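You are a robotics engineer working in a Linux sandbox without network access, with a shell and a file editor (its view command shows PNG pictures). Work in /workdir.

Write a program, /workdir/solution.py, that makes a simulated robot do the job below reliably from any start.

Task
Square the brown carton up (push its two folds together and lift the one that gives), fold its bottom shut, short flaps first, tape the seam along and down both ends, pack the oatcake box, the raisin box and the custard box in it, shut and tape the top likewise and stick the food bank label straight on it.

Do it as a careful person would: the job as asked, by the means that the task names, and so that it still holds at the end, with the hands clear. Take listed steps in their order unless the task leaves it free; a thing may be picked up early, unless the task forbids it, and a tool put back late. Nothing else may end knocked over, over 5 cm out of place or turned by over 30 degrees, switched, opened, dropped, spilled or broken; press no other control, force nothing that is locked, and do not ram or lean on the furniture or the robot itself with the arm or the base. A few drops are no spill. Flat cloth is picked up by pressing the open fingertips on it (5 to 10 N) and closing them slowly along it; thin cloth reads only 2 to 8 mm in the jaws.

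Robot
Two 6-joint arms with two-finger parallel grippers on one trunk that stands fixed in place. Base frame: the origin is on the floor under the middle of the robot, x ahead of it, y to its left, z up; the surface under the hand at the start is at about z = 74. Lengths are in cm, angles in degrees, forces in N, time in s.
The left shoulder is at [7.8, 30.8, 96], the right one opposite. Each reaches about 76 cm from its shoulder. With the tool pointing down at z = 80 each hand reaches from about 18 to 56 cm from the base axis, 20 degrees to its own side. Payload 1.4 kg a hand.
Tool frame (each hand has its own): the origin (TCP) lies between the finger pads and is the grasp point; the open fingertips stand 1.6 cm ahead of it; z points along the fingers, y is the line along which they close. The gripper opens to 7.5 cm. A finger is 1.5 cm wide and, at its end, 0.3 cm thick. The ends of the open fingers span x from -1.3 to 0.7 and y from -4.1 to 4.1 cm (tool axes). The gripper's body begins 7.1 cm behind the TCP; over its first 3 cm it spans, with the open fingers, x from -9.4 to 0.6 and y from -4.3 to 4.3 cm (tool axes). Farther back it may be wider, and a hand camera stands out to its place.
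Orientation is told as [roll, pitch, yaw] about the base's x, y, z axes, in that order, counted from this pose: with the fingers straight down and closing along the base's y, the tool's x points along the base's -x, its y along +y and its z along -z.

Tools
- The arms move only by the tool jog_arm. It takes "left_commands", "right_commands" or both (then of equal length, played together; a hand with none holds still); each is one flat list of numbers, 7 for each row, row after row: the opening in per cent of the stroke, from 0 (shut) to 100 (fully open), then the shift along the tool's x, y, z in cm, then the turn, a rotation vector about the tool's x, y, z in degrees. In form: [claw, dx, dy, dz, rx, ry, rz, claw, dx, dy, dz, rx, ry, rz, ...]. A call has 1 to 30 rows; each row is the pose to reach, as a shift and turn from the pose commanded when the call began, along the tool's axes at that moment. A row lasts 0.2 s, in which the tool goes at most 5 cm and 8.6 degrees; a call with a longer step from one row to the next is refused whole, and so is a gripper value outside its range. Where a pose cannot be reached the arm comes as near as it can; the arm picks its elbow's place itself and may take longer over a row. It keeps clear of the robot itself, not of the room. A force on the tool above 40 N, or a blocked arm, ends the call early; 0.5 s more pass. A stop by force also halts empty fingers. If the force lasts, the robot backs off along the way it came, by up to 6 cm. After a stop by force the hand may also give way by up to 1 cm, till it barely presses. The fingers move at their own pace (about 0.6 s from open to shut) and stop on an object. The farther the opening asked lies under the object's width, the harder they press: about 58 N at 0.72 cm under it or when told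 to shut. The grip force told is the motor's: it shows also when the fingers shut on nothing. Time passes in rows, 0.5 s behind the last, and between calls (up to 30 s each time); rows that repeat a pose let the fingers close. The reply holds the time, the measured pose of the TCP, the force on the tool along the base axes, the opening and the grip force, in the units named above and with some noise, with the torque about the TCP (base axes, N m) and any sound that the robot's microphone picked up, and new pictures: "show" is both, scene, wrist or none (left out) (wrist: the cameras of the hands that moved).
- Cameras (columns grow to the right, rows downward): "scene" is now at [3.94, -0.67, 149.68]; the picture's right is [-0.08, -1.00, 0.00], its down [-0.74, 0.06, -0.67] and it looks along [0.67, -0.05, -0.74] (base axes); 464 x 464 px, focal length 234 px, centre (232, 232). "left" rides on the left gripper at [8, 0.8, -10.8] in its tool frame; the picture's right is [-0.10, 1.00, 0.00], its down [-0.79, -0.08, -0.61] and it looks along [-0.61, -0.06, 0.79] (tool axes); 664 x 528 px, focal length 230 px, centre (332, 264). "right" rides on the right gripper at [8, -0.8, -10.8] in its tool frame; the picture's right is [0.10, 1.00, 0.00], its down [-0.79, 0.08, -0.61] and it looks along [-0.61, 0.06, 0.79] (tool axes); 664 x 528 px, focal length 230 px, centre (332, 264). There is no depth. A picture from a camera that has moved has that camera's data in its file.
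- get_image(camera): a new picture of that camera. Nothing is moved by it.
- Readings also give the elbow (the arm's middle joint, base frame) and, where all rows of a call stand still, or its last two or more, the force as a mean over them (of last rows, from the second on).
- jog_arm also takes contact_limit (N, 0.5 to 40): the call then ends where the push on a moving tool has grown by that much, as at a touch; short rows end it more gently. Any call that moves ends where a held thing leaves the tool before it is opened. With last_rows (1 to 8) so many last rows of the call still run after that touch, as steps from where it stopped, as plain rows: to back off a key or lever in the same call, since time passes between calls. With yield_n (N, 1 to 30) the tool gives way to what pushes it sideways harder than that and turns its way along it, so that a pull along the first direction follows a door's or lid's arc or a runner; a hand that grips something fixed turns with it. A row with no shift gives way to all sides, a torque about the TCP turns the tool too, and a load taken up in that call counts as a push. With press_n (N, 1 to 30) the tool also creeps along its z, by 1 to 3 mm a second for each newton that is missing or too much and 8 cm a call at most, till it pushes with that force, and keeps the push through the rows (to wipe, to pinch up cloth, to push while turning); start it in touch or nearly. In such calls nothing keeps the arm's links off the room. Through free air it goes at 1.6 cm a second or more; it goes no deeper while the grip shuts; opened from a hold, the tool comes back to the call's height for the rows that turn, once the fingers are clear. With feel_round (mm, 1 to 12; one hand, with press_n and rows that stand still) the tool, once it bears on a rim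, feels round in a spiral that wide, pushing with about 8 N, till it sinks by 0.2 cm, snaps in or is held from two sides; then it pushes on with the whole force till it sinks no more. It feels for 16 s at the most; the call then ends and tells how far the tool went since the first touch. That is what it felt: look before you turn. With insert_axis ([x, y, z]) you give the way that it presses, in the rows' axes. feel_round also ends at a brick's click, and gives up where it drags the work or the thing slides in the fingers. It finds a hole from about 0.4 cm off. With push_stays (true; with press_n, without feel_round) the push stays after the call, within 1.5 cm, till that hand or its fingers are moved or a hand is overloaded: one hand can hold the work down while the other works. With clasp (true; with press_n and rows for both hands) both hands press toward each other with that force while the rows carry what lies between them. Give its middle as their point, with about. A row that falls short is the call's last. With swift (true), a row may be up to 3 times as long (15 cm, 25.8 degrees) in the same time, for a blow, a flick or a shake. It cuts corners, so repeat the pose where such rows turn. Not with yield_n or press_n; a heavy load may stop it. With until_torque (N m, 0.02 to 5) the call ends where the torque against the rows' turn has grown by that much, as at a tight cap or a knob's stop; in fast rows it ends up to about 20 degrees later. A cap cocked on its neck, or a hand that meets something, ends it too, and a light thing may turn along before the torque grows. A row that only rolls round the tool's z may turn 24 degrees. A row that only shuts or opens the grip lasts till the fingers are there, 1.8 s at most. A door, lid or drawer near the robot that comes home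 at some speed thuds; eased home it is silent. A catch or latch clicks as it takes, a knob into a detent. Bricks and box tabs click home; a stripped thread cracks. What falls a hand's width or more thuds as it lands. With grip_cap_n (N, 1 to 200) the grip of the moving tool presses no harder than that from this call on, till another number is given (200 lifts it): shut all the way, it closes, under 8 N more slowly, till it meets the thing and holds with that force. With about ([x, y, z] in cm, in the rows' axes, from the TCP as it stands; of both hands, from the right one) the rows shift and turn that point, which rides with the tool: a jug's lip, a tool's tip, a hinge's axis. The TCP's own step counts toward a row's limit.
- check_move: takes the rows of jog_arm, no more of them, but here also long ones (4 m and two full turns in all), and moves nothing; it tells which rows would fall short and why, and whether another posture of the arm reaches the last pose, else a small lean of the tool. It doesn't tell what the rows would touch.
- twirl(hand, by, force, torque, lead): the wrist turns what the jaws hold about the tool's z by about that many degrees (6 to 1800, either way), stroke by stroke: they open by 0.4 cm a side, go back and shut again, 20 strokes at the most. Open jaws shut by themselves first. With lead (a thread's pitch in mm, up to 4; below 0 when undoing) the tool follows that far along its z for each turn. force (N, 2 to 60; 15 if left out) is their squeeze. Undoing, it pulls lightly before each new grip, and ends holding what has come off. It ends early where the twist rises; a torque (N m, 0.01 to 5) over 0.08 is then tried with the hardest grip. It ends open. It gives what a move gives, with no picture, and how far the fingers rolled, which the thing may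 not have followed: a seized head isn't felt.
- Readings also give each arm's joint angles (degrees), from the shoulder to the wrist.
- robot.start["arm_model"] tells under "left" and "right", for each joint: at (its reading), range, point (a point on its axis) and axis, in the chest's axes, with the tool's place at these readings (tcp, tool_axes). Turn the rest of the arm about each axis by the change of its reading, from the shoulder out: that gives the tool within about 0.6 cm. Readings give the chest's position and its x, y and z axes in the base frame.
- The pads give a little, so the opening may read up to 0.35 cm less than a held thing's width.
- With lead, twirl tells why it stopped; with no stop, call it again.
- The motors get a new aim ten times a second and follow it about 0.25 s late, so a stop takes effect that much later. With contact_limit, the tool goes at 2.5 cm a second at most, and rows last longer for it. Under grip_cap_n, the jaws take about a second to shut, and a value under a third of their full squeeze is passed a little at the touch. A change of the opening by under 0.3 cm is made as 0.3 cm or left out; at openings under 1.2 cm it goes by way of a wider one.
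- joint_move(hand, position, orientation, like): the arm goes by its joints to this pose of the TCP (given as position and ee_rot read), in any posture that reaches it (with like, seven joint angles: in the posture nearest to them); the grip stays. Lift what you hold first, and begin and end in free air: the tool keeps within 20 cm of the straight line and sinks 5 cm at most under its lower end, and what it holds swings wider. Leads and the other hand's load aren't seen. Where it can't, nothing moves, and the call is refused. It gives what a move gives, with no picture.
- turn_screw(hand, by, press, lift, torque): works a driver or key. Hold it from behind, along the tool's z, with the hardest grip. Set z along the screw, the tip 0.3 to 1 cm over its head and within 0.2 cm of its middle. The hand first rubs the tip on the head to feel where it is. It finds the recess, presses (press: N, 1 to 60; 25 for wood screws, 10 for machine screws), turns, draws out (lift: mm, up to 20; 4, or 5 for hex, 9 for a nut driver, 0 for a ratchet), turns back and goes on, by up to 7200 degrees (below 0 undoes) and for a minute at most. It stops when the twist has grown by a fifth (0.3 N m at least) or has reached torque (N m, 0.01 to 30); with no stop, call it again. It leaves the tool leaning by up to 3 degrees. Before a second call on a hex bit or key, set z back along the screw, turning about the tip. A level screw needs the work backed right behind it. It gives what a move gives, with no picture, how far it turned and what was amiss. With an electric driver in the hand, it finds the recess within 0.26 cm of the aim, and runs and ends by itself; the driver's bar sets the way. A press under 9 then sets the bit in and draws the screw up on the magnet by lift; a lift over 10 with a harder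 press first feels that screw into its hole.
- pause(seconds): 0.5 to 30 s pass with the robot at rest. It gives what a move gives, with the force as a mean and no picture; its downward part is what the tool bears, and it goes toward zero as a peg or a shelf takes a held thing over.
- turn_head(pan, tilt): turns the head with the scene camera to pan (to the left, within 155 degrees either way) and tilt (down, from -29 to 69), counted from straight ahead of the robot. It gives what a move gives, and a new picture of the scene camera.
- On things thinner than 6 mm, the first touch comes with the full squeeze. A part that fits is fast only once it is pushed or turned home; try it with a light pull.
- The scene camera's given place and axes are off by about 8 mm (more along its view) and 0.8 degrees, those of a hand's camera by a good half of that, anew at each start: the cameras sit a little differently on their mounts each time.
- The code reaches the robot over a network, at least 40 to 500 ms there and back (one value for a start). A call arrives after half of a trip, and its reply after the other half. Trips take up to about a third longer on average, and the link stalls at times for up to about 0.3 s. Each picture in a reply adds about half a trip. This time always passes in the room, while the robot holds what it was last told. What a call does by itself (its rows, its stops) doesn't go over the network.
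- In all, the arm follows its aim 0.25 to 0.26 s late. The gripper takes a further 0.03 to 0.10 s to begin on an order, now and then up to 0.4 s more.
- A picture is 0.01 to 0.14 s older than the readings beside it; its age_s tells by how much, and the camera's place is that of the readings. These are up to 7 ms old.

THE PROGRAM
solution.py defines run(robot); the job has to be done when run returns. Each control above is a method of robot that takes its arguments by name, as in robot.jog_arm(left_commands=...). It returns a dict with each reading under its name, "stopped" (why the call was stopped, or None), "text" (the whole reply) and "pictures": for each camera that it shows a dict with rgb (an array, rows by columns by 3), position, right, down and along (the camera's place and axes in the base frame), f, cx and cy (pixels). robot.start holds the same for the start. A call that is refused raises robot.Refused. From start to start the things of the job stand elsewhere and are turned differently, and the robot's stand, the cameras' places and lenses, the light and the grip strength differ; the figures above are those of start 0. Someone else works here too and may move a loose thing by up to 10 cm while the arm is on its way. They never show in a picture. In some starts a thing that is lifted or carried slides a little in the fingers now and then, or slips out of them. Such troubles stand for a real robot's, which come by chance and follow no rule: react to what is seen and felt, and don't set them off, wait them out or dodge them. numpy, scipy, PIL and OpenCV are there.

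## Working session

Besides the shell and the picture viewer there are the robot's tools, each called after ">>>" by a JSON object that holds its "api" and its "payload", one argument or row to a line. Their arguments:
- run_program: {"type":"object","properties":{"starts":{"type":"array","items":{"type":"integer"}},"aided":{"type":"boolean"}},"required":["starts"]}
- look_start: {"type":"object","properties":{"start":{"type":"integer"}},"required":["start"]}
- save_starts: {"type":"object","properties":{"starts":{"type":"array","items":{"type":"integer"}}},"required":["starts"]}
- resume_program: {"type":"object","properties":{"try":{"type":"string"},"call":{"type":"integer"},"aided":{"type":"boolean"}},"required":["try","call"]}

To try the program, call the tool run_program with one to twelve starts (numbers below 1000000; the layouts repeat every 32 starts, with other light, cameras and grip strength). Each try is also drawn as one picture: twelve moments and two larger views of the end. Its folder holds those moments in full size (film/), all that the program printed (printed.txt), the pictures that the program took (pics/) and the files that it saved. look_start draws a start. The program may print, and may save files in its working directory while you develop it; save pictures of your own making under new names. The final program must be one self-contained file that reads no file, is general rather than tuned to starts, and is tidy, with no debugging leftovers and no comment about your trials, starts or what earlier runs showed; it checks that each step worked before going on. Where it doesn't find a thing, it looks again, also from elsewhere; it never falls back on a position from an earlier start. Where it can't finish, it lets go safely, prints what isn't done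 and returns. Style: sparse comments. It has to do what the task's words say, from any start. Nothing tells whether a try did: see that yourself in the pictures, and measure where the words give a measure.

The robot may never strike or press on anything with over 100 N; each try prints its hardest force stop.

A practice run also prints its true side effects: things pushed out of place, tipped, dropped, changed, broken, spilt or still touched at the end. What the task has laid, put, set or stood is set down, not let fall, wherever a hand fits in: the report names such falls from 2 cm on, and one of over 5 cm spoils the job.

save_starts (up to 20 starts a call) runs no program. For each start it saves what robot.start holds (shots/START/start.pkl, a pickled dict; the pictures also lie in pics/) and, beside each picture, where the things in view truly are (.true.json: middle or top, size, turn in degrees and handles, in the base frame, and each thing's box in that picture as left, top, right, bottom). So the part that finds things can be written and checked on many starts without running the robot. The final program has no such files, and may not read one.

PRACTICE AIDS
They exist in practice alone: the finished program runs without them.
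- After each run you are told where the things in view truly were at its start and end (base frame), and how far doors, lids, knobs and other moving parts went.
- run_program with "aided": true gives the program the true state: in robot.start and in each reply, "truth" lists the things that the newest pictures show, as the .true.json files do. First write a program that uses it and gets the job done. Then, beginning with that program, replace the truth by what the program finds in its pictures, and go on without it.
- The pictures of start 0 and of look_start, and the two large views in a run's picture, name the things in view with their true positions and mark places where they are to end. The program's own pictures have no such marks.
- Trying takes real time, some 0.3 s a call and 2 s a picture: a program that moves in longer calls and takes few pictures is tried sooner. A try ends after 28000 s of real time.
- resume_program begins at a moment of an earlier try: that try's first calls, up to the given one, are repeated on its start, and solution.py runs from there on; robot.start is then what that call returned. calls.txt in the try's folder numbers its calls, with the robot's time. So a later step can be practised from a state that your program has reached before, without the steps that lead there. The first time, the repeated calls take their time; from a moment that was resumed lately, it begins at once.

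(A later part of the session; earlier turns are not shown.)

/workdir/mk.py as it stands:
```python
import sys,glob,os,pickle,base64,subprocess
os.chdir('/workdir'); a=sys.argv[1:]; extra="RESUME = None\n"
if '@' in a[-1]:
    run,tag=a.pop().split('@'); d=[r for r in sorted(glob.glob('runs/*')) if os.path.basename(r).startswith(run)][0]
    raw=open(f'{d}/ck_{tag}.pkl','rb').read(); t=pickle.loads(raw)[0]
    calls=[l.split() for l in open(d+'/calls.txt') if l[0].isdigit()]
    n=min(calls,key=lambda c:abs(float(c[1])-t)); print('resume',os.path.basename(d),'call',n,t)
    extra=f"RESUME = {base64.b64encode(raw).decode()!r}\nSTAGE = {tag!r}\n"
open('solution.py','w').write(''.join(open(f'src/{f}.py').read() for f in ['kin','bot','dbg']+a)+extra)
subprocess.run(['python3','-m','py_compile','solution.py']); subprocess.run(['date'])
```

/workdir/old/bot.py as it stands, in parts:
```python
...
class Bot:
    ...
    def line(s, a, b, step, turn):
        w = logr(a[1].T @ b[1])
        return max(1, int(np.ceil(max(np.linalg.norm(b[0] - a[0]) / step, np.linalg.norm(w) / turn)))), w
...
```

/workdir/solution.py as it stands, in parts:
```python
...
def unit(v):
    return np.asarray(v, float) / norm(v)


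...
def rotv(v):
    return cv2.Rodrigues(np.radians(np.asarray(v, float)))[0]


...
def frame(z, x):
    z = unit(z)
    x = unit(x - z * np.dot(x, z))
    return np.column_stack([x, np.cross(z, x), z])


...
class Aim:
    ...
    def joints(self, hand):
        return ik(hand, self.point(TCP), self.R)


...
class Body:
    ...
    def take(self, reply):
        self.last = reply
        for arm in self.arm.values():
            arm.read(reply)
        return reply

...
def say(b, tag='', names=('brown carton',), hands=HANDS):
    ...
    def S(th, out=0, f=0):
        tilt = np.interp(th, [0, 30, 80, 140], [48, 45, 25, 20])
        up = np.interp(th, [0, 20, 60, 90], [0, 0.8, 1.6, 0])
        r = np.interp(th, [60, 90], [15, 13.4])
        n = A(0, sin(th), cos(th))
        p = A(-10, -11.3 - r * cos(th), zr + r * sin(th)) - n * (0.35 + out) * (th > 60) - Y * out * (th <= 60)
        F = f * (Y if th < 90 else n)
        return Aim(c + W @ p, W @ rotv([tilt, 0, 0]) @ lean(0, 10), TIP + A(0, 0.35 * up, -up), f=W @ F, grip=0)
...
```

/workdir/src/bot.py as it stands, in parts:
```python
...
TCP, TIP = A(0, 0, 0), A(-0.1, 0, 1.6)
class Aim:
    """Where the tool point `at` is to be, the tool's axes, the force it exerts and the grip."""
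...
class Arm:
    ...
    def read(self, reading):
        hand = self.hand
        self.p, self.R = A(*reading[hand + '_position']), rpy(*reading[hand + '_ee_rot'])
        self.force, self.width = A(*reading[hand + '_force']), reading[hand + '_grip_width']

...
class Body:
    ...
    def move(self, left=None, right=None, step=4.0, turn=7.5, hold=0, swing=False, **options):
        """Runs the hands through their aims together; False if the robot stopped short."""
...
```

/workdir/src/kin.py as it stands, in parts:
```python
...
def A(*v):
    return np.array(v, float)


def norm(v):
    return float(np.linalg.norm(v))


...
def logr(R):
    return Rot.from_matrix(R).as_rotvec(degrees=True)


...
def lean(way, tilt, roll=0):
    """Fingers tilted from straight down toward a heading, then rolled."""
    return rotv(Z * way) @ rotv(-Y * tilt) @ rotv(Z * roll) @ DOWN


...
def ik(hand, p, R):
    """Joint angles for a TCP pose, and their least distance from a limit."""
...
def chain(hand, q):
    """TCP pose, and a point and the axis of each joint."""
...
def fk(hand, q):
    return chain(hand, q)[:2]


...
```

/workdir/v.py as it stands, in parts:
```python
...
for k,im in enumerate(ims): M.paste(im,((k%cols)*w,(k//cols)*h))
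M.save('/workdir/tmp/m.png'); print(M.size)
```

>>> {"api": "run_program", "payload": {
  "starts": [27],
  "aided": true
}}

```text
start 27: the program ran to its end; ended at 71 s after 45 calls; force stops 0; side effects: none; picture: runs/036_start27/film.png
truly, at the start (base frame, cm): brown carton middle [43.8, -4.0, 74.2], turned -91.0 degrees; oatcake box middle [36.5, 20.0, 76.0], turned -87.0 degrees; brown carton inside top [39.3, -3.9, 81.8], turned -91.0 degrees; raisin box middle [46.7, 25.9, 75.8], turned 72.0 degrees; custard box middle [58.1, 17.8, 76.1], turned 4.0 degrees; food bank label middle [69.0, 10.0, 81.5], turned -90.0 degrees; brown carton front bottom flap middle [34.9, -3.8, 74.2], turned to 0.0 degrees (shut 90.0, open 0.0); brown carton left bottom flap middle [35.3, -0.3, 74.8], turned to 0.0 degrees (shut 90.0, open 0.0); brown carton back bottom flap middle [34.7, -18.8, 75.1], turned to 0.0 degrees (shut 90.0, open 0.0); brown carton left wall middle [43.8, -0.4, 74.8], turned to 2.0 degrees (shut 90.0, open 0.0); brown carton back wall middle [43.6, -18.9, 75.1], turned to 178.0 degrees (shut 90.0, open 0.0); brown carton front top flap middle [52.6, -4.1, 74.2], turned to 0.0 degrees (shut 90.0, open 0.0); brown carton left top flap middle [52.3, -0.5, 74.8], turned to 0.0 degrees (shut 90.0, open 0.0); brown carton back top flap middle [52.5, -19.1, 75.1], turned to 0.0 degrees (shut 90.0, open 0.0); red tape gun middle [53.4, -39.6, 76.9], turned 10.0 degrees
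truly, at the end (base frame, cm): brown carton middle [43.8, -4.0, 74.2], turned -91.0 degrees; oatcake box middle [36.5, 20.0, 76.0], turned -87.0 degrees; brown carton inside top [39.4, -3.9, 81.9], turned -91.0 degrees; raisin box middle [46.7, 25.9, 75.8], turned 72.0 degrees; custard box middle [58.1, 17.8, 76.1], turned 4.0 degrees; food bank label middle [69.0, 10.0, 81.5], turned -90.0 degrees; brown carton left bottom flap middle [35.4, -0.4, 74.8], turned to 0.0 degrees (shut 90.0, open 0.0); brown carton front bottom flap middle [34.9, -3.9, 74.2], turned to -0.0 degrees (shut 90.0, open 0.0); brown carton left wall middle [43.9, -0.5, 74.8], turned to 2.0 degrees (shut 90.0, open 0.0); brown carton back bottom flap middle [34.7, -18.9, 75.1], turned to 0.0 degrees (shut 90.0, open 0.0); brown carton left top flap middle [52.4, -0.6, 74.8], turned to 0.0 degrees (shut 90.0, open 0.0); brown carton front top flap middle [52.7, -4.2, 74.2], turned to 0.0 degrees (shut 90.0, open 0.0); brown carton back wall middle [43.6, -19.0, 75.1], turned to 178.0 degrees (shut 90.0, open 0.0); brown carton back top flap middle [52.4, -19.1, 75.1], turned to 0.0 degrees (shut 90.0, open 0.0); red tape gun middle [53.4, -39.6, 76.9], turned 10.0 degrees; label feeder middle [71.6, 10.0, 77.7], turned -90.0 degrees
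truly, parts that move: brown carton front bottom flap turns from 90 (shut) to 0 (open) degrees: 0 at the start, 0 to 0 on the way, -0 at the end; brown carton left bottom flap turns from 90 (shut) to 0 (open) degrees: 0 at the start, 0 to 0 on the way, 0 at the end; brown carton back bottom flap turns from 90 (shut) to 0 (open) degrees: 0 at the start, 0 to 0 on the way, 0 at the end; brown carton left wall turns from 90 (shut) to 0 (open) degrees: 2 at the start, 2 to 2 on the way, 2 at the end; brown carton back wall turns from 90 (shut) to 0 (open) degrees: 178 at the start, 178 to 178 on the way, 178 at the end; brown carton front top flap turns from 90 (shut) to 0 (open) degrees: 0 at the start, 0 to 0 on the way, 0 at the end; brown carton left top flap turns from 90 (shut) to 0 (open) degrees: 0 at the start, 0 to 0 on the way, 0 at the end; brown carton back top flap turns from 90 (shut) to 0 (open) degrees: 0 at the start, 0 to 0 on the way, 0 at the end
wn [43.8, -4.0, 74.2] y-91 t0
   ! left hand out of reach, approached as far as the arm can: row 1 (row 1: the arm would meet the robot's body; short by 1.3 cm and 2.0 degrees)
table 5.5 5.5
[in] t24 L[32.2 -4.3 80.3] e[ 0.1 -0.  0.2] F[-2 4 2] R[ 32.9 -33.5 81.7] e[-0. 0. 0.] F[0 0 2] bw=178 lw=2
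   ! left hand out of reach, approached as far as the arm can: row 5 (row 5: the arm would meet the robot's body; short by 1.3 cm and 2.0 degrees)
height -3.89
[in] t32 L[32.7 -4.1 80.2] e[ 0.2 0.2 -0.1] F[-2 5 4] R[ 32.9 -33.5 81.7] e[-0. 0. 0.] F[0 0 1] bw=178 lw=2 |brown [43.8, -4.0, 74.2] y-91 t0
   ! left hand out of reach, approached as far as the arm can: row 5 (row 5: the arm would meet the robot's body; short by 0.6 cm and 1.0 degrees)
height -4.73
[in] t41 L[33.4 -4. 80. ] e[0.3 0.3 0.1] F[-2 2 2] R[ 32.8 -33.5 81.7] e[-0. 0. 0.] F[0 0 2] bw=178 lw=2 |brown [43.8, -4.0, 74.2] y-91 t0
   ! left hand out of reach, approached as far as the arm can: row 6 (row 6: the arm would meet the robot's body; short by 0.7 cm and 1.0 degrees)
height -5.26
   ! left hand out of reach, approached as far as the arm can: row 7 (row 7: the arm would meet the robot's body; short by 1.3 cm and 2.0 degrees)
[pin] t46 L[29.7 -0.2 75.7] e[0. 0. 0.] F[-2 1 7] R[ 32.8 -33.5 81.7] e[-0. 0. 0.] F[1 0 1] bw=178 lw=2 |brown [43.8, -4.0, 74.2] y-91 t0
[touch] t48 L[29.8 -0.2 75.7] e[0. 0. 0.] F[-2 -2 7] R[ 33. -29.  80.4] e[-0.3 0.1 -0.5] F[ 3 -3 -2] bw=178 lw=2 |brown [43.8, -4.0, 74.2] y-91 t0
[60] t52 L[29.8 -0.2 75.7] e[0. 0. 0.] F[-2 0 8] R[ 32.7 -21.  94. ] e[-0.8 1.7 0.4] F[ 1 -1 -2] bw=178 lw=2 |brown [43.8, -4.0, 74.2] y-91 t0
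[90] t55 L[29.8 -0.2 75.7] e[0. 0. 0.] F[-1 -1 7] R[ 33.5 -14.  94.4] e[-0.1 1.4 0.4] F[-3 0 -2] bw=178 lw=2 |brown [43.8, -4.0, 74.2] y-91 t0
[120] t56 L[29.8 -0.2 75.7] e[0. 0. 0.] F[-1 0 6] R[33.4 -7.6 92.3] e[-0.3 1.1 -0.1] F[-6 -3 -2] bw=178 lw=2 |brown [43.8, -4.0, 74.2] y-91 t0
[140] t58 L[29.8 -0.2 75.7] e[0. 0. 0.] F[-2 -1 6] R[33.4 -4.5 89.1] e[-0.4 0.6 -0.5] F[-3 -3 0] bw=178 lw=2 |brown [43.8, -4.0, 74.2] y-91 t0
[off] t70 L[29.8 -0.2 75.7] e[0. 0. 0.] F[-2 -1 6] R[ 33.2 -21.3 93.8] e[-0.3 -0.1 -0.3] F[4 1 0] bw=178 lw=2 |brown [43.8, -4.0, 74.2] y-91 t0
   ! left hand out of reach, approached as far as the arm can: row 1 (row 1: the arm would meet the robot's body; short by 1.4 cm and 1.0 degrees)
[off] t71 L[29.8 -0.2 75.7] e[0. 0. 0.] F[-2 0 6] R[ 33.2 -21.3 93.8] e[-0.3 -0.1 -0.4] F[ 1 1 -1] bw=178 lw=2 |brown [43.8, -4.0, 74.2] y-91 t0
```

```bash
cd /workdir && cat > src/exp17.py <<'E'
import time
def run(robot):
    b = Body(robot)
    b.move(Aim((38, 22, 84), lean(-20, 20), TCP), Aim((25, -55, 90), lean(-50, 0), TCP), swing=True)
    rng = np.random.default_rng(1); out = []
    p0, R0 = b.left.sent
    t0 = time.time()
    while len(out) < 260:
        p = A(rng.uniform(16, 36), rng.uniform(-22, 14), rng.choice([75.5, 75.5, 82, 90, 96]))
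        R = lean(rng.uniform(-110, 15), rng.uniform(0, 75), rng.uniform(-120, 120))
        q, m = ik('left', p, R)
        w = chain('left', q)[2]
        if m < 4 or min(np.hypot(w[k][0], w[k][1]) for k in (3, 4)) > 21: continue
        qa = ik('left', p0, R0)[0]
        rows = []
        for t in np.linspace(0, 1, 21)[1:]:
            pt, Rt = fk('left', qa + (q - qa) * t)
            rows += [0, *(R0.T @ (pt - p0)), *logr(R0.T @ Rt)]
        try: text = robot.check_move(left_commands=[float(v) for v in rows])['text']
        except robot.Refused as e: text = 'refused ' + str(e)
        out.append((qa, q, text))
        if len(out) < 4: print(text[:700])
    print(time.time() - t0)
    pickle.dump(out, open('body.pkl', 'wb'))
E
python3 mk.py exp17
```

```text
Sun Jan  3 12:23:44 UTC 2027
```

>>> {"api": "run_program", "payload": {
  "starts": [27],
  "aided": true
}}

```text
start 27: the program ran to its end; ended at 35 s after 261 calls; force stops 0; side effects: none; picture: runs/037_start27/film.png
truly, at the start (base frame, cm): brown carton middle [43.8, -4.0, 74.2], turned -91.0 degrees; oatcake box middle [36.5, 20.0, 76.0], turned -87.0 degrees; brown carton inside top [39.3, -3.9, 81.8], turned -91.0 degrees; raisin box middle [46.7, 25.9, 75.8], turned 72.0 degrees; custard box middle [58.1, 17.8, 76.1], turned 4.0 degrees; food bank label middle [69.0, 10.0, 81.5], turned -90.0 degrees; brown carton front bottom flap middle [34.9, -3.8, 74.2], turned to 0.0 degrees (shut 90.0, open 0.0); brown carton left bottom flap middle [35.3, -0.3, 74.8], turned to 0.0 degrees (shut 90.0, open 0.0); brown carton back bottom flap middle [34.7, -18.8, 75.1], turned to 0.0 degrees (shut 90.0, open 0.0); brown carton left wall middle [43.8, -0.4, 74.8],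 turned to 2.0 degrees (shut 90.0, open 0.0); brown carton back wall middle [43.6, -18.9, 75.1], turned to 178.0 degrees (shut 90.0, open 0.0); brown carton front top flap middle [52.6, -4.1, 74.2], turned to 0.0 degrees (shut 90.0, open 0.0); brown carton left top flap middle [52.3, -0.5, 74.8], turned to 0.0 degrees (shut 90.0, open 0.0); brown carton back top flap middle [52.5, -19.1, 75.1], turned to 0.0 degrees (shut 90.0, open 0.0); red tape gun middle [53.4, -39.6, 76.9], turned 10.0 degrees
truly, at the end (base frame, cm): brown carton middle [43.8, -4.0, 74.2], turned -91.0 degrees; oatcake box middle [34.6, 25.0, 76.0], turned -86.0 degrees; brown carton inside top [39.3, -3.9, 81.8], turned -91.0 degrees; raisin box middle [46.7, 25.9, 75.8], turned 72.0 degrees; custard box middle [58.1, 17.8, 76.1], turned 4.0 degrees; food bank label middle [69.0, 10.0, 81.5], turned -90.0 degrees; brown carton left bottom flap middle [35.3, -0.3, 74.8], turned to 0.0 degrees (shut 90.0, open 0.0); brown carton left wall middle [43.8, -0.4, 74.8], turned to 2.0 degrees (shut 90.0, open 0.0); brown carton front bottom flap middle [34.9, -3.8, 74.2], turned to 0.0 degrees (shut 90.0, open 0.0); brown carton left top flap middle [52.3, -0.5, 74.8], turned to 0.0 degrees (shut 90.0, open 0.0); brown carton front top flap middle [52.6, -4.1, 74.2], turned to 0.0 degrees (shut 90.0, open 0.0); label feeder middle [71.6, 10.0, 77.7], turned -90.0 degrees; red tape gun middle [53.4, -39.6, 76.9], turned 10.0 degrees; brown carton right bottom flap middle [35.0, -22.4, 74.4], turned to -0.0 degrees (shut 90.0, open 0.0); brown carton back bottom flap middle [34.7, -18.8, 75.1], turned to 0.0 degrees (shut 90.0, open 0.0); brown carton right wall middle [43.5, -22.5, 74.4], turned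 to 2.0 degrees (shut 90.0, open 0.0)
truly, parts that move: brown carton front bottom flap turns from 90 (shut) to 0 (open) degrees: 0 at the start, 0 to 0 on the way, 0 at the end; brown carton left bottom flap turns from 90 (shut) to 0 (open) degrees: 0 at the start, 0 to 0 on the way, 0 at the end; brown carton back bottom flap turns from 90 (shut) to 0 (open) degrees: 0 at the start, 0 to 0 on the way, 0 at the end; brown carton left wall turns from 90 (shut) to 0 (open) degrees: 2 at the start, 2 to 2 on the way, 2 at the end; brown carton back wall turns from 90 (shut) to 0 (open) degrees: 178 at the start, 178 to 178 on the way, 178 at the end; brown carton front top flap turns from 90 (shut) to 0 (open) degrees: 0 at the start, 0 to 0 on the way, 0 at the end; brown carton left top flap turns from 90 (shut) to 0 (open) degrees: 0 at the start, 0 to 0 on the way, 0 at the end; brown carton back top flap turns from 90 (shut) to 0 (open) degrees: 0 at the start, 0 to 0 on the way, 0 at the end
left hand would fall short: row 19, 20 (row 19: the arm would meet the robot's body; short by 0.6 cm and 2.0 degrees; no clear posture reaches the last pose from here; it does with the tool turned by [-4.0, 12.0, -8.0] degrees about the base axes)
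every row is in reach
every row is in reach
47.62151741981506
```

```bash
cd /workdir && cat > tmp/body.py <<'E'
import sys,pickle,re; sys.path.insert(0,'src')
from kin import *
from scipy.optimize import minimize
np.set_printoptions(precision=1,suppress=True,linewidth=200)
out=pickle.load(open('runs/037_start27/body.pkl','rb'))
D=[];from collections import Counter
print(Counter(re.sub(r'[\d.]+','N',t.split('(')[1].split(';')[0]) if '(' in t else t[:30] for _,_,t in out))
for qa,q,t in out:
    if 'every row' in t: D.append((q,0))
    elif "robot's body" in t:
        k=int(re.search(r'\(row (\d+)',t).group(1)); D+= [(qa+(q-qa)*k/20,1),(qa+(q-qa)*(k-1)/20,0)]
def pts(q):
    p,R,w,_=chain('left',q)
    return np.array([w[2],(w[2]+w[3])/2,w[2]*.25+w[3]*.75,w[3],w[4],w[4]+R[:,2]*6,p+R@A(8,.8,-10.8),p+R@A(-7,0,-8),p])
P=np.array([pts(q) for q,_ in D]); y=np.array([l for _,l in D])
r=np.hypot(P[...,0],P[...,1])
for i in np.where(y==1)[0][:45]: print(r[i], P[i,3],P[i,4])
pickle.dump((P,y),open('tmp/bodyP.pkl','wb'))
E
python3 tmp/body.py
```

```text
Counter({"row N: the arm would meet the robot's body": 155, 'every row is in reach': 104, 'row N: the arm would meet the other arm': 1})
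[21.5 18.4 18.4 19.5 21.3 22.9 33.8 21.8 29.6] [ 19.4   1.7 102.2] [21.2 -2.  96.1]
[23.1 22.3 23.  24.5 26.  28.7 18.2 32.1 29.7] [ 24.2   4.3 100.6] [26.   1.7 93.9]
[19.5 18.9 20.4 22.9 24.7 26.2 17.6 29.  25.4] [ 22.5  -3.8 100.2] [23.8 -6.4 93.4]
[21.6 21.1 20.9 20.8 21.1 21.9 20.7 23.4 23.7] [16.7 12.4 93.3] [19.7  7.4 88.7]
[25.  21.3 20.1 19.3 19.1 20.2 22.4 21.2 23.2] [ 15.4  11.5 100.2] [18.   6.5 95.3]
[25.7 24.4 24.6 25.2 26.1 28.9 25.1 31.5 31.7] [ 22.5  11.4 100.4] [24.3  9.4 93.5]
[18.8 17.7 17.6 17.8 19.7 23.  15.5 26.2 27. ] [17.3  4.4 93.4] [19.7 -1.  89. ]
[23.9 21.5 21.1 21.4 21.9 22.5 33.3 20.9 27.1] [ 19.5   8.6 100.1] [20.9  6.4 93.2]
[15.9 15.  16.6 19.3 19.9 22.  24.9 23.2 26.1] [17.7 -7.7 97.9] [18.  -8.5 90.6]
[18.2 17.7 17.5 17.3 17.4 19.7 21.6 21.2 25.1] [14.6  9.3 91. ] [17.1  3.5 87.1]
[25.6 23.3 23.  23.3 23.5 23.3 30.5 22.6 24.6] [ 20.5  11.1 101.1] [21.3 10.1 93.8]
[18.5 18.2 18.1 18.1 19.2 23.7 21.8 26.4 31. ] [16.4  7.7 89.6] [19.1  1.8 86. ]
[22.3 21.9 21.8 21.7 21.2 23.4 33.6 22.8 30.7] [15.5 15.2 93.7] [17.5 12.  87.4]
[20.2 19.9 19.8 19.7 19.9 24.4 27.4 26.5 32.4] [16.8 10.3 91.4] [18.6  7.2 84.9]
[19.9 20.1 20.4 20.9 23.8 26.2 16.9 29.5 29.2] [20.5  4.1 87.8] [23.8 -1.8 84.8]
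[20.4 20.4 20.5 20.7 22.5 26.  34.8 26.5 35.3] [19.2  7.6 88.4] [22.4  2.2 84.5]
[24.9 20.8 19.7 19.3 20.1 22.1 19.7 24.2 24.6] [ 17.2   8.9 102.1] [19.6  4.3 96.9]
[20.3 19.6 19.3 19.2 19.4 22.7 30.3 23.4 30.6] [16.3 10.1 93. ] [18.5  6.  87.2]
[21.3 21.2 21.8 22.7 22.3 26.  25.7 28.4 32.1] [22.4  3.9 93.9] [21.8  4.7 86.6]
[22.6 21.9 23.  24.9 26.3 28.5 17.8 31.8 28.5] [ 24.9   1.9 102. ] [26.3 -0.2 95. ]
[14.8 14.4 15.5 17.2 21.5 26.7 22.3 30.  34.1] [16.3 -5.5 91.3] [ 18.1 -11.5  87.4]
[20.6 20.  21.5 23.9 24.1 26.2 16.9 29.4 26.5] [ 23.7  -2.4 101.6] [23.9 -2.7 94.2]
[16.2 17.  19.4 22.7 24.2 28.1 19.4 31.5 32.6] [ 20.3 -10.1  97.5] [ 21.  -11.9  90.3]
[16.7 16.4 17.  18.2 20.5 25.8 21.3 28.9 34. ] [18.1 -1.8 91. ] [19.6 -5.8 85. ]
[19.5 18.5 18.4 18.5 18.8 22.7 27.  24.3 30.1] [17.6  5.7 93.6] [18.3  4.3 86.4]
[15.8 14.1 16.3 19.9 21.2 23.6 27.1 24.8 28.4] [ 17.  -10.3 103.8] [ 17.5 -12.   96.6]
[18.8 16.6 18.  20.9 21.9 25.1 14.7 28.6 27.3] [ 20.   -5.9 105.3] [20.6 -7.4 98.1]
[12.7 14.  17.8 22.6 22.9 25.1 20.3 27.7 27.6] [ 15.5 -16.4 102.5] [ 15.6 -16.7  95.1]
[16.2 15.2 15.6 16.5 19.5 24.3 25.  26.8 32.1] [16.5 -1.3 92.1] [18.3 -6.8 87.4]
[23.2 23.3 24.8 27.  27.3 30.  19.3 33.4 31. ] [ 26.9   2.1 101.9] [27.2  1.6 94.5]
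[14.7 13.7 16.5 20.6 22.9 25.8 22.8 28.3 29. ] [ 16.3 -12.6 104.8] [ 17.  -15.3  97.9]
[16.5 14.8 15.4 16.8 17.8 21.6 24.3 23.6 28.4] [16.5 -3.1 95.8] [17.1 -5.  88.6]
[22.9 21.9 21.7 21.8 22.9 25.9 18.1 29.1 29.5] [18.8 11.  95.6] [22.2  6.  91.4]
[20.  19.8 19.7 19.6 19.7 22.  13.9 25.  24.7] [15.9 11.5 91.3] [18.8  6.1 87.1]
[26.  23.8 23.6 24.  24.4 25.4 26.2 26.5 26.1] [ 21.2  11.3 101.6] [22.3  9.9 94.5]
[17.7 17.2 17.2 17.3 18.8 24.  26.1 26.5 33.1] [16.5  4.9 89.6] [18.8 -0.3 84.9]
[21.3 21.6 21.8 21.9 20.5 23.8 33.9 23.7 33.5] [13.4 17.4 92.8] [16.5 12.2 88.5]
[26.9 24.1 23.9 24.6 25.3 28.5 18.9 32.  30.7] [ 22.1  10.9 104.4] [23.6  9.1 97.4]
[25.3 22.7 22.6 23.3 24.6 28.4 20.4 31.9 32.2] [ 21.7   8.5 103.1] [24.   5.3 96.9]
[20.  20.3 20.6 21.  24.  24.1 34.9 22.6 30.4] [20.6  4.3 86.1] [23.9 -1.6 83.1]
[21.9 21.2 22.  23.4 25.2 28.5 18.9 31.9 31. ] [23.2  2.7 98.5] [25.2 -0.4 92.1]
[17.7 10.7  9.2 10.  12.7 17.6 21.  20.  26.4] [  9.5  -3.1 103.3] [10.  -7.9 97.6]
[18.5 15.8 15.2 15.2 15.9 19.  27.2 19.4 26.5] [14.9  3.4 96.3] [15.9  0.1 89.7]
[20.8 20.9 21.  21.2 23.2 25.9 35.4 25.8 34.5] [19.7  7.7 88.5] [23.   2.3 84.7]
[21.9 19.7 20.1 21.6 23.5 26.6 17.3 30.  29.2] [ 21.5   1.7 102.6] [23.4 -1.8 96.3]
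```

```bash
cd /workdir && cat >> tmp/body.py <<'E'
print('----')
def pts2(q):
    p,R,w,_=chain('left',q)
    return np.array([(w[1]+w[2])/2,w[2],w[2]*.75+w[3]*.25,(w[2]+w[3])/2,w[2]*.25+w[3]*.75,w[3],w[4],w[4]+R[:,2]*5,p+R@A(8,.8,-10.8),p+R@A(-6,0,-8)])
P=np.array([pts2(q) for q,_ in D])
def clear(th,P):
    a,b,top,cx=th[:4]; rad=th[4:]
    d=np.stack([np.abs(P[...,0]-cx)-a,np.abs(P[...,1])-b,P[...,2]-top],-1)
    return (np.linalg.norm(np.maximum(d,0),axis=-1)+np.minimum(d.max(-1),0)-rad)
def loss(th):
    c=clear(th,P).min(1); return np.sum(np.log1p(np.exp(np.where(y==1,c,-c)*2)))+.002*np.sum((th[4:]-5)**2)
best=None; rng=np.random.default_rng(0)
for k in range(12):
    r=minimize(loss,np.r_[rng.uniform(5,15),rng.uniform(3,20),rng.uniform(95,130),0,rng.uniform(3,7,10)],method='Powell',options=dict(maxfev=6000))
    if best is None or r.fun<best.fun: best=r
c=clear(best.x,P); print(best.fun,best.x,((c.min(1)<0)!=(y==1)).sum(),len(y)); print(Counter(c.argmin(1)[y==1])); print(np.sort(c.min(1)[y==1])[-12:],np.sort(c.min(1)[y==0])[:12])
E
python3 tmp/body.py | sed -n '/----/,$p'
```

```text
----
175.03927962919056 [12.3 18.6 85.2  2.9  5.   5.   5.   5.   5.   5.6  4.5  5.5  3.2  7.5] 70 414
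Counter({np.int64(8): 71, np.int64(9): 56, np.int64(6): 19, np.int64(5): 5, np.int64(7): 4})
[0.5 0.5 0.7 0.7 0.8 0.9 1.  1.  1.2 1.2 2.7 3.3] [-3.3 -2.5 -2.4 -2.  -1.9 -1.6 -1.6 -1.6 -1.5 -1.3 -1.3 -1.2]
```

```bash
cd /workdir && grep -n -A14 "def view\|^CAM" old/kin.py | head -50; python3 - <<'E'
import pickle
s=pickle.load(open('/workdir/shots/27/start.pkl','rb'))
print(s.keys()); print({k:v for k,v in s['pictures']['left'].items() if k!='rgb'})
E
```

```text
68:CAM = {'left': A(8, 0.8, -10.8), 'right': A(8, -0.8, -10.8)}
69:def view(h, eye, target, off=16):
70-    d = unit(A(*target) - A(*eye)); best = None
71-    for a in range(0, 360, 10):
72-        R = frame(d, A(0.3, 0.1, 1) if abs(d[2]) < 0.9 else X) @ rotv([0, 0, a]) @ rotv([0, off, 0])
73-        p = A(*eye) - R @ CAM[h]
74-        q, m = ik(h, p, R)
75-        score = min(m, 15) - abs(q[5]) / 20 + min(0, p[2] - 80) * 5
76-        if best is None or score > best[0]: best = score, p, R
77-    return best[1:]
dict_keys(['stopped', 'text', 't', 'left_position', 'left_ee_rot', 'left_force', 'left_wrist_torque', 'left_grip_width', 'left_finger_force', 'left_joint angles', 'left_elbow', 'right_position', 'right_ee_rot', 'right_force', 'right_wrist_torque', 'right_grip_width', 'right_finger_force', 'right_joint angles', 'right_elbow', 'chest position', 'chest axes', 'head pan, tilt', 'pictures', 'arm_model'])
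{'position': array([ 23.85,  23.88, 109.76]), 'right': array([ 0.0978,  0.9952, -0.0111]), 'down': array([ 0.7828, -0.0701,  0.6183]), 'along': array([ 0.6146, -0.0692, -0.7859]), 'f': 230.4, 'cx': 332.0, 'cy': 264.0, 'age_s': 0.08}
```

```bash
cd /workdir && cat > src/exp18.py <<'E'
CAM = {'left': A(8, 0.8, -10.8), 'right': A(8, -0.8, -10.8)}
def view(h, eye, target, off=16):
    d = unit(A(*target) - A(*eye)); best = None
    for a in range(0, 360, 10):
        R = frame(d, A(0.3, 0.1, 1) if abs(d[2]) < 0.9 else X) @ rotv([0, 0, a]) @ rotv([0, off, 0])
        p = A(*eye) - R @ CAM[h]
        q, m = ik(h, p, R)
        score = min(m, 15) - abs(q[5]) / 20 + min(0, p[2] - 84) * 5
        if best is None or score > best[0]: best = score, p, R
    return Aim(*best[1:], TCP)
def run(robot):
    b = Body(robot); out = []
    def shot(cam):
        r = robot.get_image(camera=cam); out.append((r['pictures'][cam], b.left.p, b.left.R, b.left.width, b.right.p, b.right.R))
    b.move(Aim((40, 25, 88), lean(0, 0), TCP, grip=0), Aim((35, -40, 92), lean(0, 0), TCP), swing=True)
    b.take(robot.turn_head(pan=0, tilt=69)); shot('scene')
    b.move(right=view('right', (45, -8, 98), (42, 25, 98)), swing=True)
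    for roll, grip in ((0, 0), (90, 0), (-90, 0), (-90, 100), (45, 100)):
        b.move(Aim((40, 25, 88), lean(0, 0, roll), TCP, grip=grip), swing=True, hold=3); shot('right')
    b.move(Aim((30, 50, 90), lean(40, 0), TCP), swing=True)
    b.move(right=view('right', (30, -45, 100), (5, 0, 88)), swing=True); shot('right'); say(b)
    pickle.dump(out, open('views.pkl', 'wb'))
E
python3 mk.py exp18; python3 - <<'E'
import sys; sys.path.insert(0,'/workdir')
import solution as S
for e,t in (((45,-8,98),(42,25,98)),((30,-45,100),(5,0,88))): a=S.view('right',e,t); print(a.p,a.joints('right'))
E
```

```text
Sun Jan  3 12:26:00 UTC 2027
[ 45.3   4.7 102.6] (array([ 24.6,  40.6,  62.9,  37.2,  18.5, -21.2]), np.float64(16.47134619213776))
[ 21.9 -36.5  93.5] (array([-52.8,  51.7, 108.4, 107.5,  70. ,  47.1]), np.float64(-19.54076299174197))
```

```bash
cd /workdir && python3 - <<'E'
s=open('src/exp18.py').read()
s=s.replace("    b.move(Aim((30, 50, 90), lean(40, 0), TCP), swing=True)\n    b.move(right=view('right', (30, -45, 100), (5, 0, 88)), swing=True); shot('right'); say(b)\n","")
open('src/exp18.py','w').write(s)
E
python3 mk.py exp18
```

```text
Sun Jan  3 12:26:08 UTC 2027
```

>>> {"api": "run_program", "payload": {
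  "starts": [27],
  "aided": true
}}

```text
start 27: the program ran to its end; ended at 26 s after 14 calls; force stops 0; side effects: none; picture: runs/038_start27/film.png
truly, at the start (base frame, cm): brown carton middle [43.8, -4.0, 74.2], turned -91.0 degrees; oatcake box middle [36.5, 20.0, 76.0], turned -87.0 degrees; brown carton inside top [39.3, -3.9, 81.8], turned -91.0 degrees; raisin box middle [46.7, 25.9, 75.8], turned 72.0 degrees; custard box middle [58.1, 17.8, 76.1], turned 4.0 degrees; food bank label middle [69.0, 10.0, 81.5], turned -90.0 degrees; brown carton front bottom flap middle [34.9, -3.8, 74.2], turned to 0.0 degrees (shut 90.0, open 0.0); brown carton left bottom flap middle [35.3, -0.3, 74.8], turned to 0.0 degrees (shut 90.0, open 0.0); brown carton back bottom flap middle [34.7, -18.8, 75.1], turned to 0.0 degrees (shut 90.0, open 0.0); brown carton left wall middle [43.8, -0.4, 74.8], turned to 2.0 degrees (shut 90.0, open 0.0); brown carton back wall middle [43.6, -18.9, 75.1], turned to 178.0 degrees (shut 90.0, open 0.0); brown carton front top flap middle [52.6, -4.1, 74.2], turned to 0.0 degrees (shut 90.0, open 0.0); brown carton left top flap middle [52.3, -0.5, 74.8], turned to 0.0 degrees (shut 90.0, open 0.0); brown carton back top flap middle [52.5, -19.1, 75.1], turned to 0.0 degrees (shut 90.0, open 0.0); red tape gun middle [53.4, -39.6, 76.9], turned 10.0 degrees
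truly, at the end (base frame, cm): brown carton middle [43.8, -4.0, 74.2], turned -91.0 degrees; oatcake box middle [36.5, 20.0, 76.0], turned -87.0 degrees; brown carton inside top [39.3, -3.9, 81.8], turned -91.0 degrees; raisin box middle [46.7, 25.9, 75.8], turned 72.0 degrees; custard box middle [58.1, 17.8, 76.1], turned 4.0 degrees; food bank label middle [69.0, 10.0, 81.5], turned -90.0 degrees; brown carton left wall middle [43.8, -0.4, 74.8], turned to 2.0 degrees (shut 90.0, open 0.0); brown carton left bottom flap middle [35.3, -0.3, 74.8], turned to 0.0 degrees (shut 90.0, open 0.0); brown carton left top flap middle [52.3, -0.5, 74.8], turned to 0.0 degrees (shut 90.0, open 0.0); brown carton front top flap middle [52.6, -4.1, 74.2], turned to 0.0 degrees (shut 90.0, open 0.0); brown carton front bottom flap middle [34.9, -3.8, 74.2], turned to 0.0 degrees (shut 90.0, open 0.0); brown carton back wall middle [43.6, -18.9, 75.1], turned to 178.0 degrees (shut 90.0, open 0.0); label feeder middle [71.6, 10.0, 77.7], turned -90.0 degrees; brown carton back top flap middle [52.5, -19.1, 75.1], turned to 0.0 degrees (shut 90.0, open 0.0); brown carton back bottom flap middle [34.7, -18.8, 75.1], turned to 0.0 degrees (shut 90.0, open 0.0)
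truly, parts that move: brown carton front bottom flap turns from 90 (shut) to 0 (open) degrees: 0 at the start, 0 to 0 on the way, 0 at the end; brown carton left bottom flap turns from 90 (shut) to 0 (open) degrees: 0 at the start, 0 to 0 on the way, 0 at the end; brown carton back bottom flap turns from 90 (shut) to 0 (open) degrees: 0 at the start, 0 to 0 on the way, 0 at the end; brown carton left wall turns from 90 (shut) to 0 (open) degrees: 2 at the start, 2 to 2 on the way, 2 at the end; brown carton back wall turns from 90 (shut) to 0 (open) degrees: 178 at the start, 178 to 178 on the way, 178 at the end; brown carton front top flap turns from 90 (shut) to 0 (open) degrees: 0 at the start, 0 to 0 on the way, 0 at the end; brown carton left top flap turns from 90 (shut) to 0 (open) degrees: 0 at the start, 0 to 0 on the way, 0 at the end; brown carton back top flap turns from 90 (shut) to 0 (open) degrees: 0 at the start, 0 to 0 on the way, 0 at the end
```

```bash
cd /workdir && cat > tmp/hv.py <<'E'
import sys,pickle; sys.path.insert(0,'src')
from kin import *
out=pickle.load(open('runs/038_start27/views.pkl','rb')); ims=[]
for k,(p,lp,lR,w,rp,rR) in enumerate(out):
    im=np.ascontiguousarray(p['rgb'][...,::-1])
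    if k==0: ims.append(cv2.resize(im,(480,560))); continue
    # resample on the vertical plane through the TCP that faces the camera
    S=14; v,u=np.mgrid[0:560,0:480]
    ax=[lR[:,0],lR[:,1]][int(abs(lR[0,1])>abs(lR[0,0]))]
    P=lp+((u-240)/S)[...,None]*ax+((v-500)/S)[...,None]*lR[:,2]-p['position']
    d=P@p['along']; mx=P@p['right']/d*p['f']+p['cx']; my=P@p['down']/d*p['f']+p['cy']
    o=cv2.remap(im,mx.astype('f4'),my.astype('f4'),cv2.INTER_CUBIC); o=cv2.convertScaleAbs(o,alpha=1.6)
    for a in range(-15,16,5): cv2.line(o,(240+a*S,0),(240+a*S,560),(0,200,0),1)
    for a in range(-35,5,5): cv2.line(o,(0,500+a*S),(480,500+a*S),(0,200,0),1)
    cv2.putText(o,f"{'xy'[int(abs(lR[0,1])>abs(lR[0,0]))]} right, w{w:.1f}",(5,20),0,.6,(0,255,255),2); ims.append(o)
cv2.imwrite('tmp/m.png',np.vstack([np.hstack(ims[:3]),np.hstack(ims[3:6])]))
E
python3 tmp/hv.py
```

```text
(no output)
```

View /workdir/tmp/m.png

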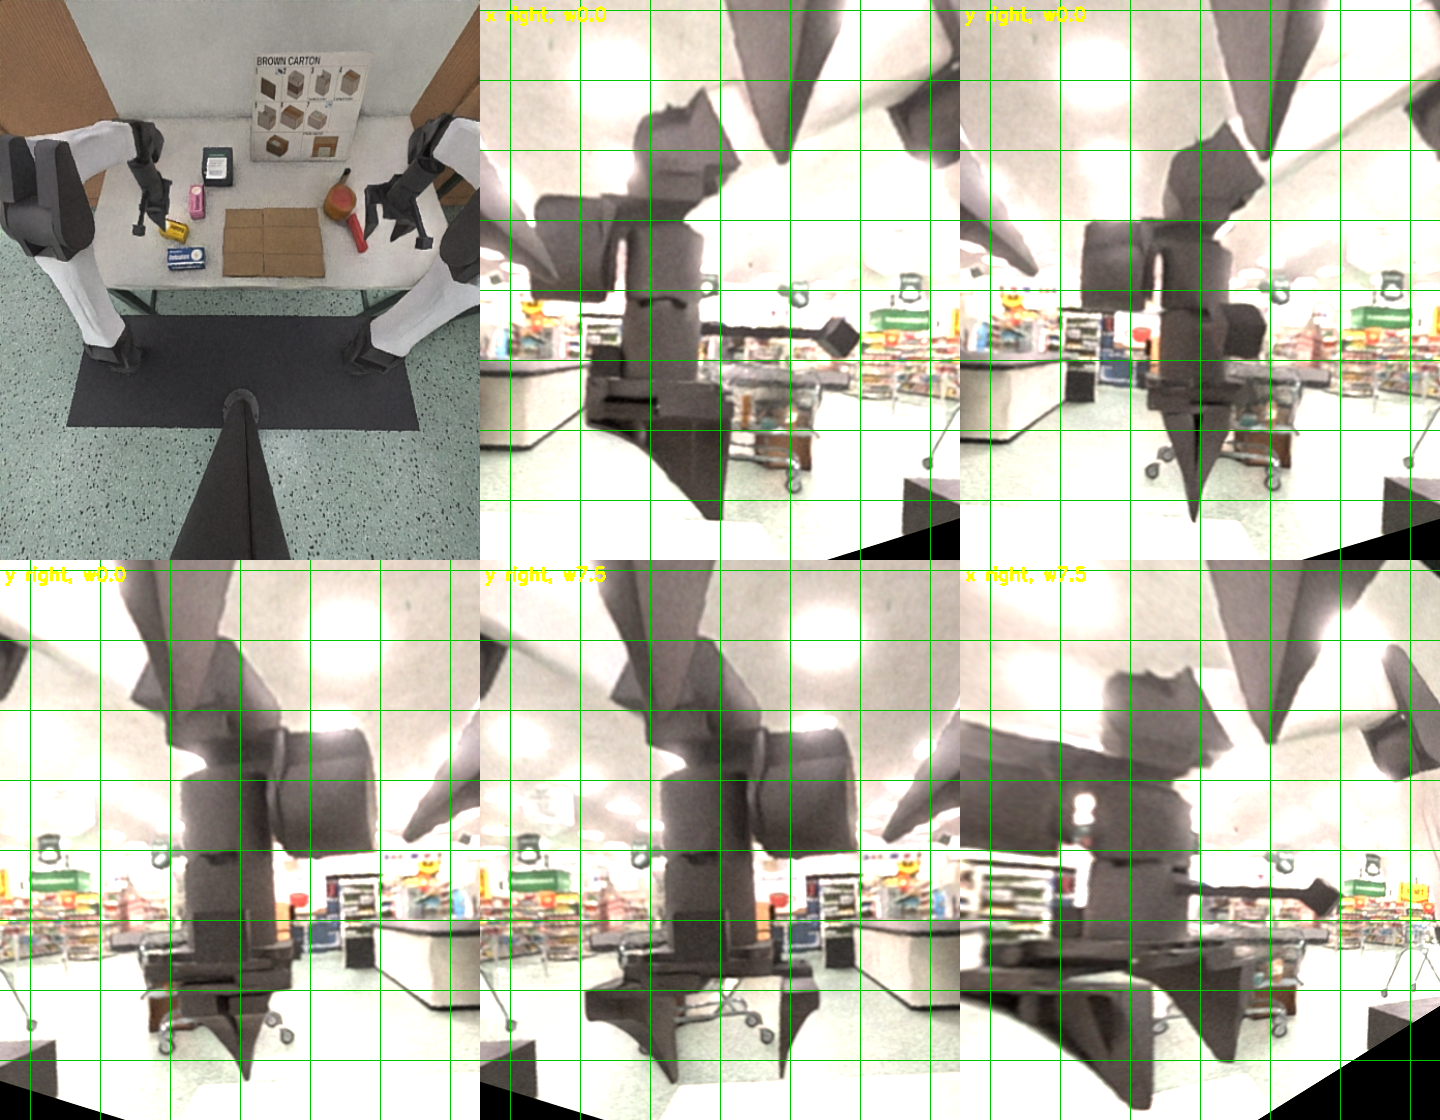

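```bash
cd /workdir && cat > tmp/body2.py <<'E'
exec(open('tmp/body.py').read().split("def pts(q)")[0])
def sph(q):
    p,R,w,ax=chain('left',q)
    T=[(-.3,0,0,1),(-1.5,0,-2.8,2),(-2,0,-6.5,2.8),(-7,0,-7,2.6),(-2,2.6,-7.5,1.7),(-2,-2.6,-7.5,1.7),(-7.8,2.6,-7.5,1.7),(-7.8,-2.6,-7.5,1.7),(-4.4,0,-11.5,3),(-4.4,0,-16.5,3.2),(8.5,.8,-11.6,1.6),(3,.4,-12,.8)]
    S=[(*(p+R@A(*t[:3])),t[3]) for t in T]
    S+=[(*(w[4]-ax[4]*6.5),3.8),(*w[3],3.8)]+[(*(w[2]*(1-t)+w[3]*t),3.2) for t in (0,.3,.55,.8)]
    return np.array(S)
P=np.array([sph(q) for q,_ in D])
def clear(th):
    a,top,lo=th[:3]
    d=np.stack([P[...,0]-a,np.maximum(P[...,2]-top,lo-P[...,2])],-1)
    return np.linalg.norm(np.maximum(d,0),axis=-1)+np.minimum(d.max(-1),0)-P[...,3]-th[3]
def loss(th):
    c=clear(th).min(1); return np.sum(np.log1p(np.exp(np.where(y==1,c,-c)*3)))
y=np.array([l for _,l in D])
best=min((minimize(loss,[a,t,l,1],method='Powell') for a in (10,15) for t in (85,90) for l in (60,84)),key=lambda r:r.fun)
c=clear(best.x); print(best.fun,best.x,((c.min(1)<0)!=(y==1)).sum(),len(y)); print(Counter(c.argmin(1)[y==1].tolist())); print(np.sort(c.min(1)[y==1])[-12:],np.sort(c.min(1)[y==0])[:12])
for i in np.argsort(-c.min(1)*(y==1))[:5]: k=c[i].argmin(); print(c[i].min(),k,P[i,k],D[i][0])
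E
python3 tmp/body2.py
```

```text
Counter({"row N: the arm would meet the robot's body": 155, 'every row is in reach': 104, 'row N: the arm would meet the other arm': 1})
332.0861998834946 [ 41.3  41.4 136.8  45.3] 150 414
Counter({12: 32, 8: 29, 9: 26, 13: 24, 2: 23, 3: 9, 1: 4, 6: 3, 4: 3, 17: 1, 0: 1})
[1.  1.  1.1 1.1 1.1 1.1 1.5 1.6 1.7 1.9 2.  2.4] [-1.4 -1.3 -1.3 -1.2 -1.2 -1.2 -1.1 -1.1 -1.  -1.  -1.  -0.8]
2.3657324815590783 0 [17.7 12.7 90.1  1. ] [ 97.8 -26.7 161.8  17.5 144.6 -11.2]
2.0197939652874553 9 [18.3  3.6 86.2  3.2] [ 65.2  37.6 137.7 -19.3 133.2 -36.7]
1.8700076318889742 9 [18.3  4.4 86.4  3.2] [ 64.4  36.8 135.7  -4.1 128.8 -21.4]
1.7314073347504362 9 [ 18.5 -13.5  86.5   3.2] [ 74.   55.5  94.9  -5.2 133.9 -37.9]
1.5564013328823876 1 [21.8  3.2 90.3  2. ] [ 82.6  10.7 139.5   0.5 148.7 -17.9]
```

```bash
cd /workdir && cat >> tmp/body2.py <<'E'
print('---')
for lo in (0,84):
  res=[]
  for a in np.arange(11,19,.5):
    for top in np.arange(84,94,.5):
        for g in (0,.5,1,1.5,2):
            c=clear([a,top,lo,g]).min(1); res.append((((c<0)!=(y==1)).sum(),a,top,g))
  res.sort(); print(lo,res[:4])
th=[res[0][1],res[0][2],84,res[0][3]]; c=clear(th); m=c.min(1)
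for i in np.argsort(-m*(y==1))[:14]: k=c[i].argmin(); print('hit',m[i].round(1),k,P[i,k],D[i][0])
for i in np.argsort(m*(y==0))[:14]: k=c[i].argmin(); print('free',m[i].round(1),k,P[i,k],D[i][0])
E
python3 tmp/body2.py | sed -n '/---/,$p'
```

```text
---
0 [(np.int64(108), np.float64(16.5), np.float64(85.5), 0), (np.int64(109), np.float64(16.0), np.float64(87.0), 0.5), (np.int64(110), np.float64(15.5), np.float64(84.5), 1), (np.int64(110), np.float64(15.5), np.float64(86.0), 1)]
84 [(np.int64(112), np.float64(16.0), np.float64(87.0), 0.5), (np.int64(113), np.float64(16.5), np.float64(87.0), 0), (np.int64(113), np.float64(16.5), np.float64(87.5), 0), (np.int64(114), np.float64(16.5), np.float64(84.5), 1)]
hit 3.2 12 [23.4  2.5 82.9  3.8] [ 57.6  42.7 126.  -41.4  86.2  46.9]
hit 2.3 10 [ 17.2 -13.2  79.8   1.6] [ 60.8  47.9 117.4 -37.2 101.5  78.6]
hit 2.3 5 [19.3  3.7 90.   1.7] [ 56.9  15.4 124.8  31.1  85.7  -1.8]
hit 2.0 0 [17.7 12.7 90.1  1. ] [ 97.8 -26.7 161.8  17.5 144.6 -11.2]
hit 1.6 10 [17.   4.6 80.5  1.6] [ 46.3  27.4 142.5 -23.8 100.1  58.2]
hit 1.4 10 [17.6  3.7 80.9  1.6] [ 44.7  31.1 140.2 -28.3  90.4  58. ]
hit 1.4 7 [19.3 -0.3 88.5  1.7] [ 61.3  20.3 121.2  29.8  98.  -62.1]
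hit 1.4 10 [17.   3.5 80.7  1.6] [ 61.6  41.  107.1  31.6 136.   49.8]
hit 1.3 12 [18.9 12.3 91.8  3.8] [ 53.9  12.1 144.9 -14.3  61.9 -64.1]
hit 1.3 5 [18.6  5.  89.3  1.7] [ 62.1  13.7 127.8  28.2  95.8 -21.4]
hit 1.2 7 [17.  -5.2 90.3  1.7] [ 66.1  21.  117.9  25.8  90.3 -49.7]
hit 1.2 10 [16.8  7.1 80.8  1.6] [ 44.3  25.1 143.8 -20.5  98.4  51.8]
hit 1.2 5 [17.9 -5.5 89.8  1.7] [ 69.   34.9  95.4  45.7  87.7 -26.5]
hit 1.2 13 [20.6  6.8 90.   3.8] [ 57.9  45.9 133.1 -55.   58.5 -63.1]
free -5.1 12 [12.7  3.3 86.2  3.8] [ 76.   29.8 140.5 -45.6 128.6 -23.6]
free -4.6 12 [15.7 16.4 84.5  3.8] [ 54.5  29.  156.1 -35.6 108.9 -51.2]
free -4.5 12 [15.5  9.9 86.8  3.8] [ 64.6  26.3 144.2 -23.4 117.1 -10.2]
free -4.2 12 [16.1 15.4 85.3  3.8] [ 55.3  27.  153.6 -30.7 101.  -63.3]
free -4.1 12 [16.2 -0.4 87.   3.8] [ 71.5  40.4 114.6   0.3 125.5 -22.1]
free -4.0 12 [16.3  1.7 87.   3.8] [ 70.   38.  119.7  -1.1 120.3 -19.1]
free -3.9 12 [15.8  6.1 87.4  3.8] [ 67.8  30.7 132.6 -10.3 111.  -51.7]
free -3.7 12 [16.6 13.  84.8  3.8] [ 58.2  32.2 145.4 -20.5 132.1 -20.7]
free -3.6 12 [15.5 15.3 83.3  3.8] [ 57.1  32.6 162.3 -67.  121.7 -63.2]
free -3.6 12 [16.7  3.7 87.2  3.8] [ 67.9  34.3 126.   -7.5 125.2  -6.2]
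free -3.6 12 [15.7  5.2 87.7  3.8] [ 68.6  33.7 127.    0.4 120.1 -37.9]
free -3.4 12 [16.9  9.2 84.3  3.8] [ 62.3  36.2 136.9 -17.  130.7 -35. ]
free -3.3 12 [16.5 10.8 83.1  3.8] [ 61.4  34.2 151.6 -55.9 102.2   2.1]
free -3.2 12 [17.1  2.6 85.7  3.8] [ 68.   38.  124.1 -12.  117.9 -45. ]
```

```bash
cd /workdir && sed -i 's/w\[4\]-ax\[4\]\*6.5/w[4]+ax[4]*6.5/' tmp/body2.py && python3 tmp/body2.py | sed -n '/---/,$p' | cut -c1-170 | awk 'NR<=11 || (NR>17 && NR<25)'
```

```text
---
0 [(np.int64(72), np.float64(16.5), np.float64(85.5), 0), (np.int64(74), np.float64(14.5), np.float64(85.0), 2), (np.int64(76), np.float64(15.5), np.float64(86.0), 1), (n
84 [(np.int64(84), np.float64(15.5), np.float64(84.0), 1.5), (np.int64(85), np.float64(14.5), np.float64(85.0), 2), (np.int64(85), np.float64(16.5), np.float64(85.0), 0.5
hit 4.0 0 [17.7 12.7 90.1  1. ] [ 97.8 -26.7 161.8  17.5 144.6 -11.2]
hit 3.3 7 [17.  -5.2 90.3  1.7] [ 66.1  21.  117.9  25.8  90.3 -49.7]
hit 3.2 10 [17.5  6.8 78.   1.6] [ 54.1  27.3 138.4 -12.5 127.6  49. ]
hit 3.2 5 [16.4  2.9 90.3  1.7] [ 82.6  10.7 139.5   0.5 148.7 -17.9]
hit 3.1 10 [16.5 -3.8 77.9  1.6] [ 57.6  42.7 126.  -41.4  86.2  46.9]
hit 3.0 7 [ 13.4 -13.7  90.2   1.7] [ 83.9  27.  116.9  -4.6 130.9 -54.7]
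hit 3.0 5 [18.6  5.  89.3  1.7] [ 62.1  13.7 127.8  28.2  95.8 -21.4]
hit 2.8 5 [20.7  4.2 86.9  1.7] [ 53.9  12.1 144.9 -14.3  61.9 -64.1]
free -0.7 10 [17.9 13.8 84.3  1.6] [ 45.1  15.5 137.1  10.9 126.7  38.1]
free -0.6 10 [18.  10.1 84.5  1.6] [ 59.7  13.2 140.6 -17.2  94.3   3.9]
free -0.5 10 [18.1 -4.  84.1  1.6] [ 57.2  22.3 133.  -14.4 118.6  72.2]
free -0.3 10 [18.2 13.5 83.7  1.6] [ 46.4  22.9 132.2  10.1 118.5  28.9]
free -0.3 10 [18.3  4.7 83.9  1.6] [ 52.1  27.3 123.3   4.7 104.5  38. ]
free -0.2 10 [16.4 10.5 86.8  1.6] [ 46.9  10.7 136.3  13.9 115.5  45.9]
free -0.2 10 [15.5  2.1 86.9  1.6] [ 55.9  16.7 128.2  10.2 113.   57.8]
```

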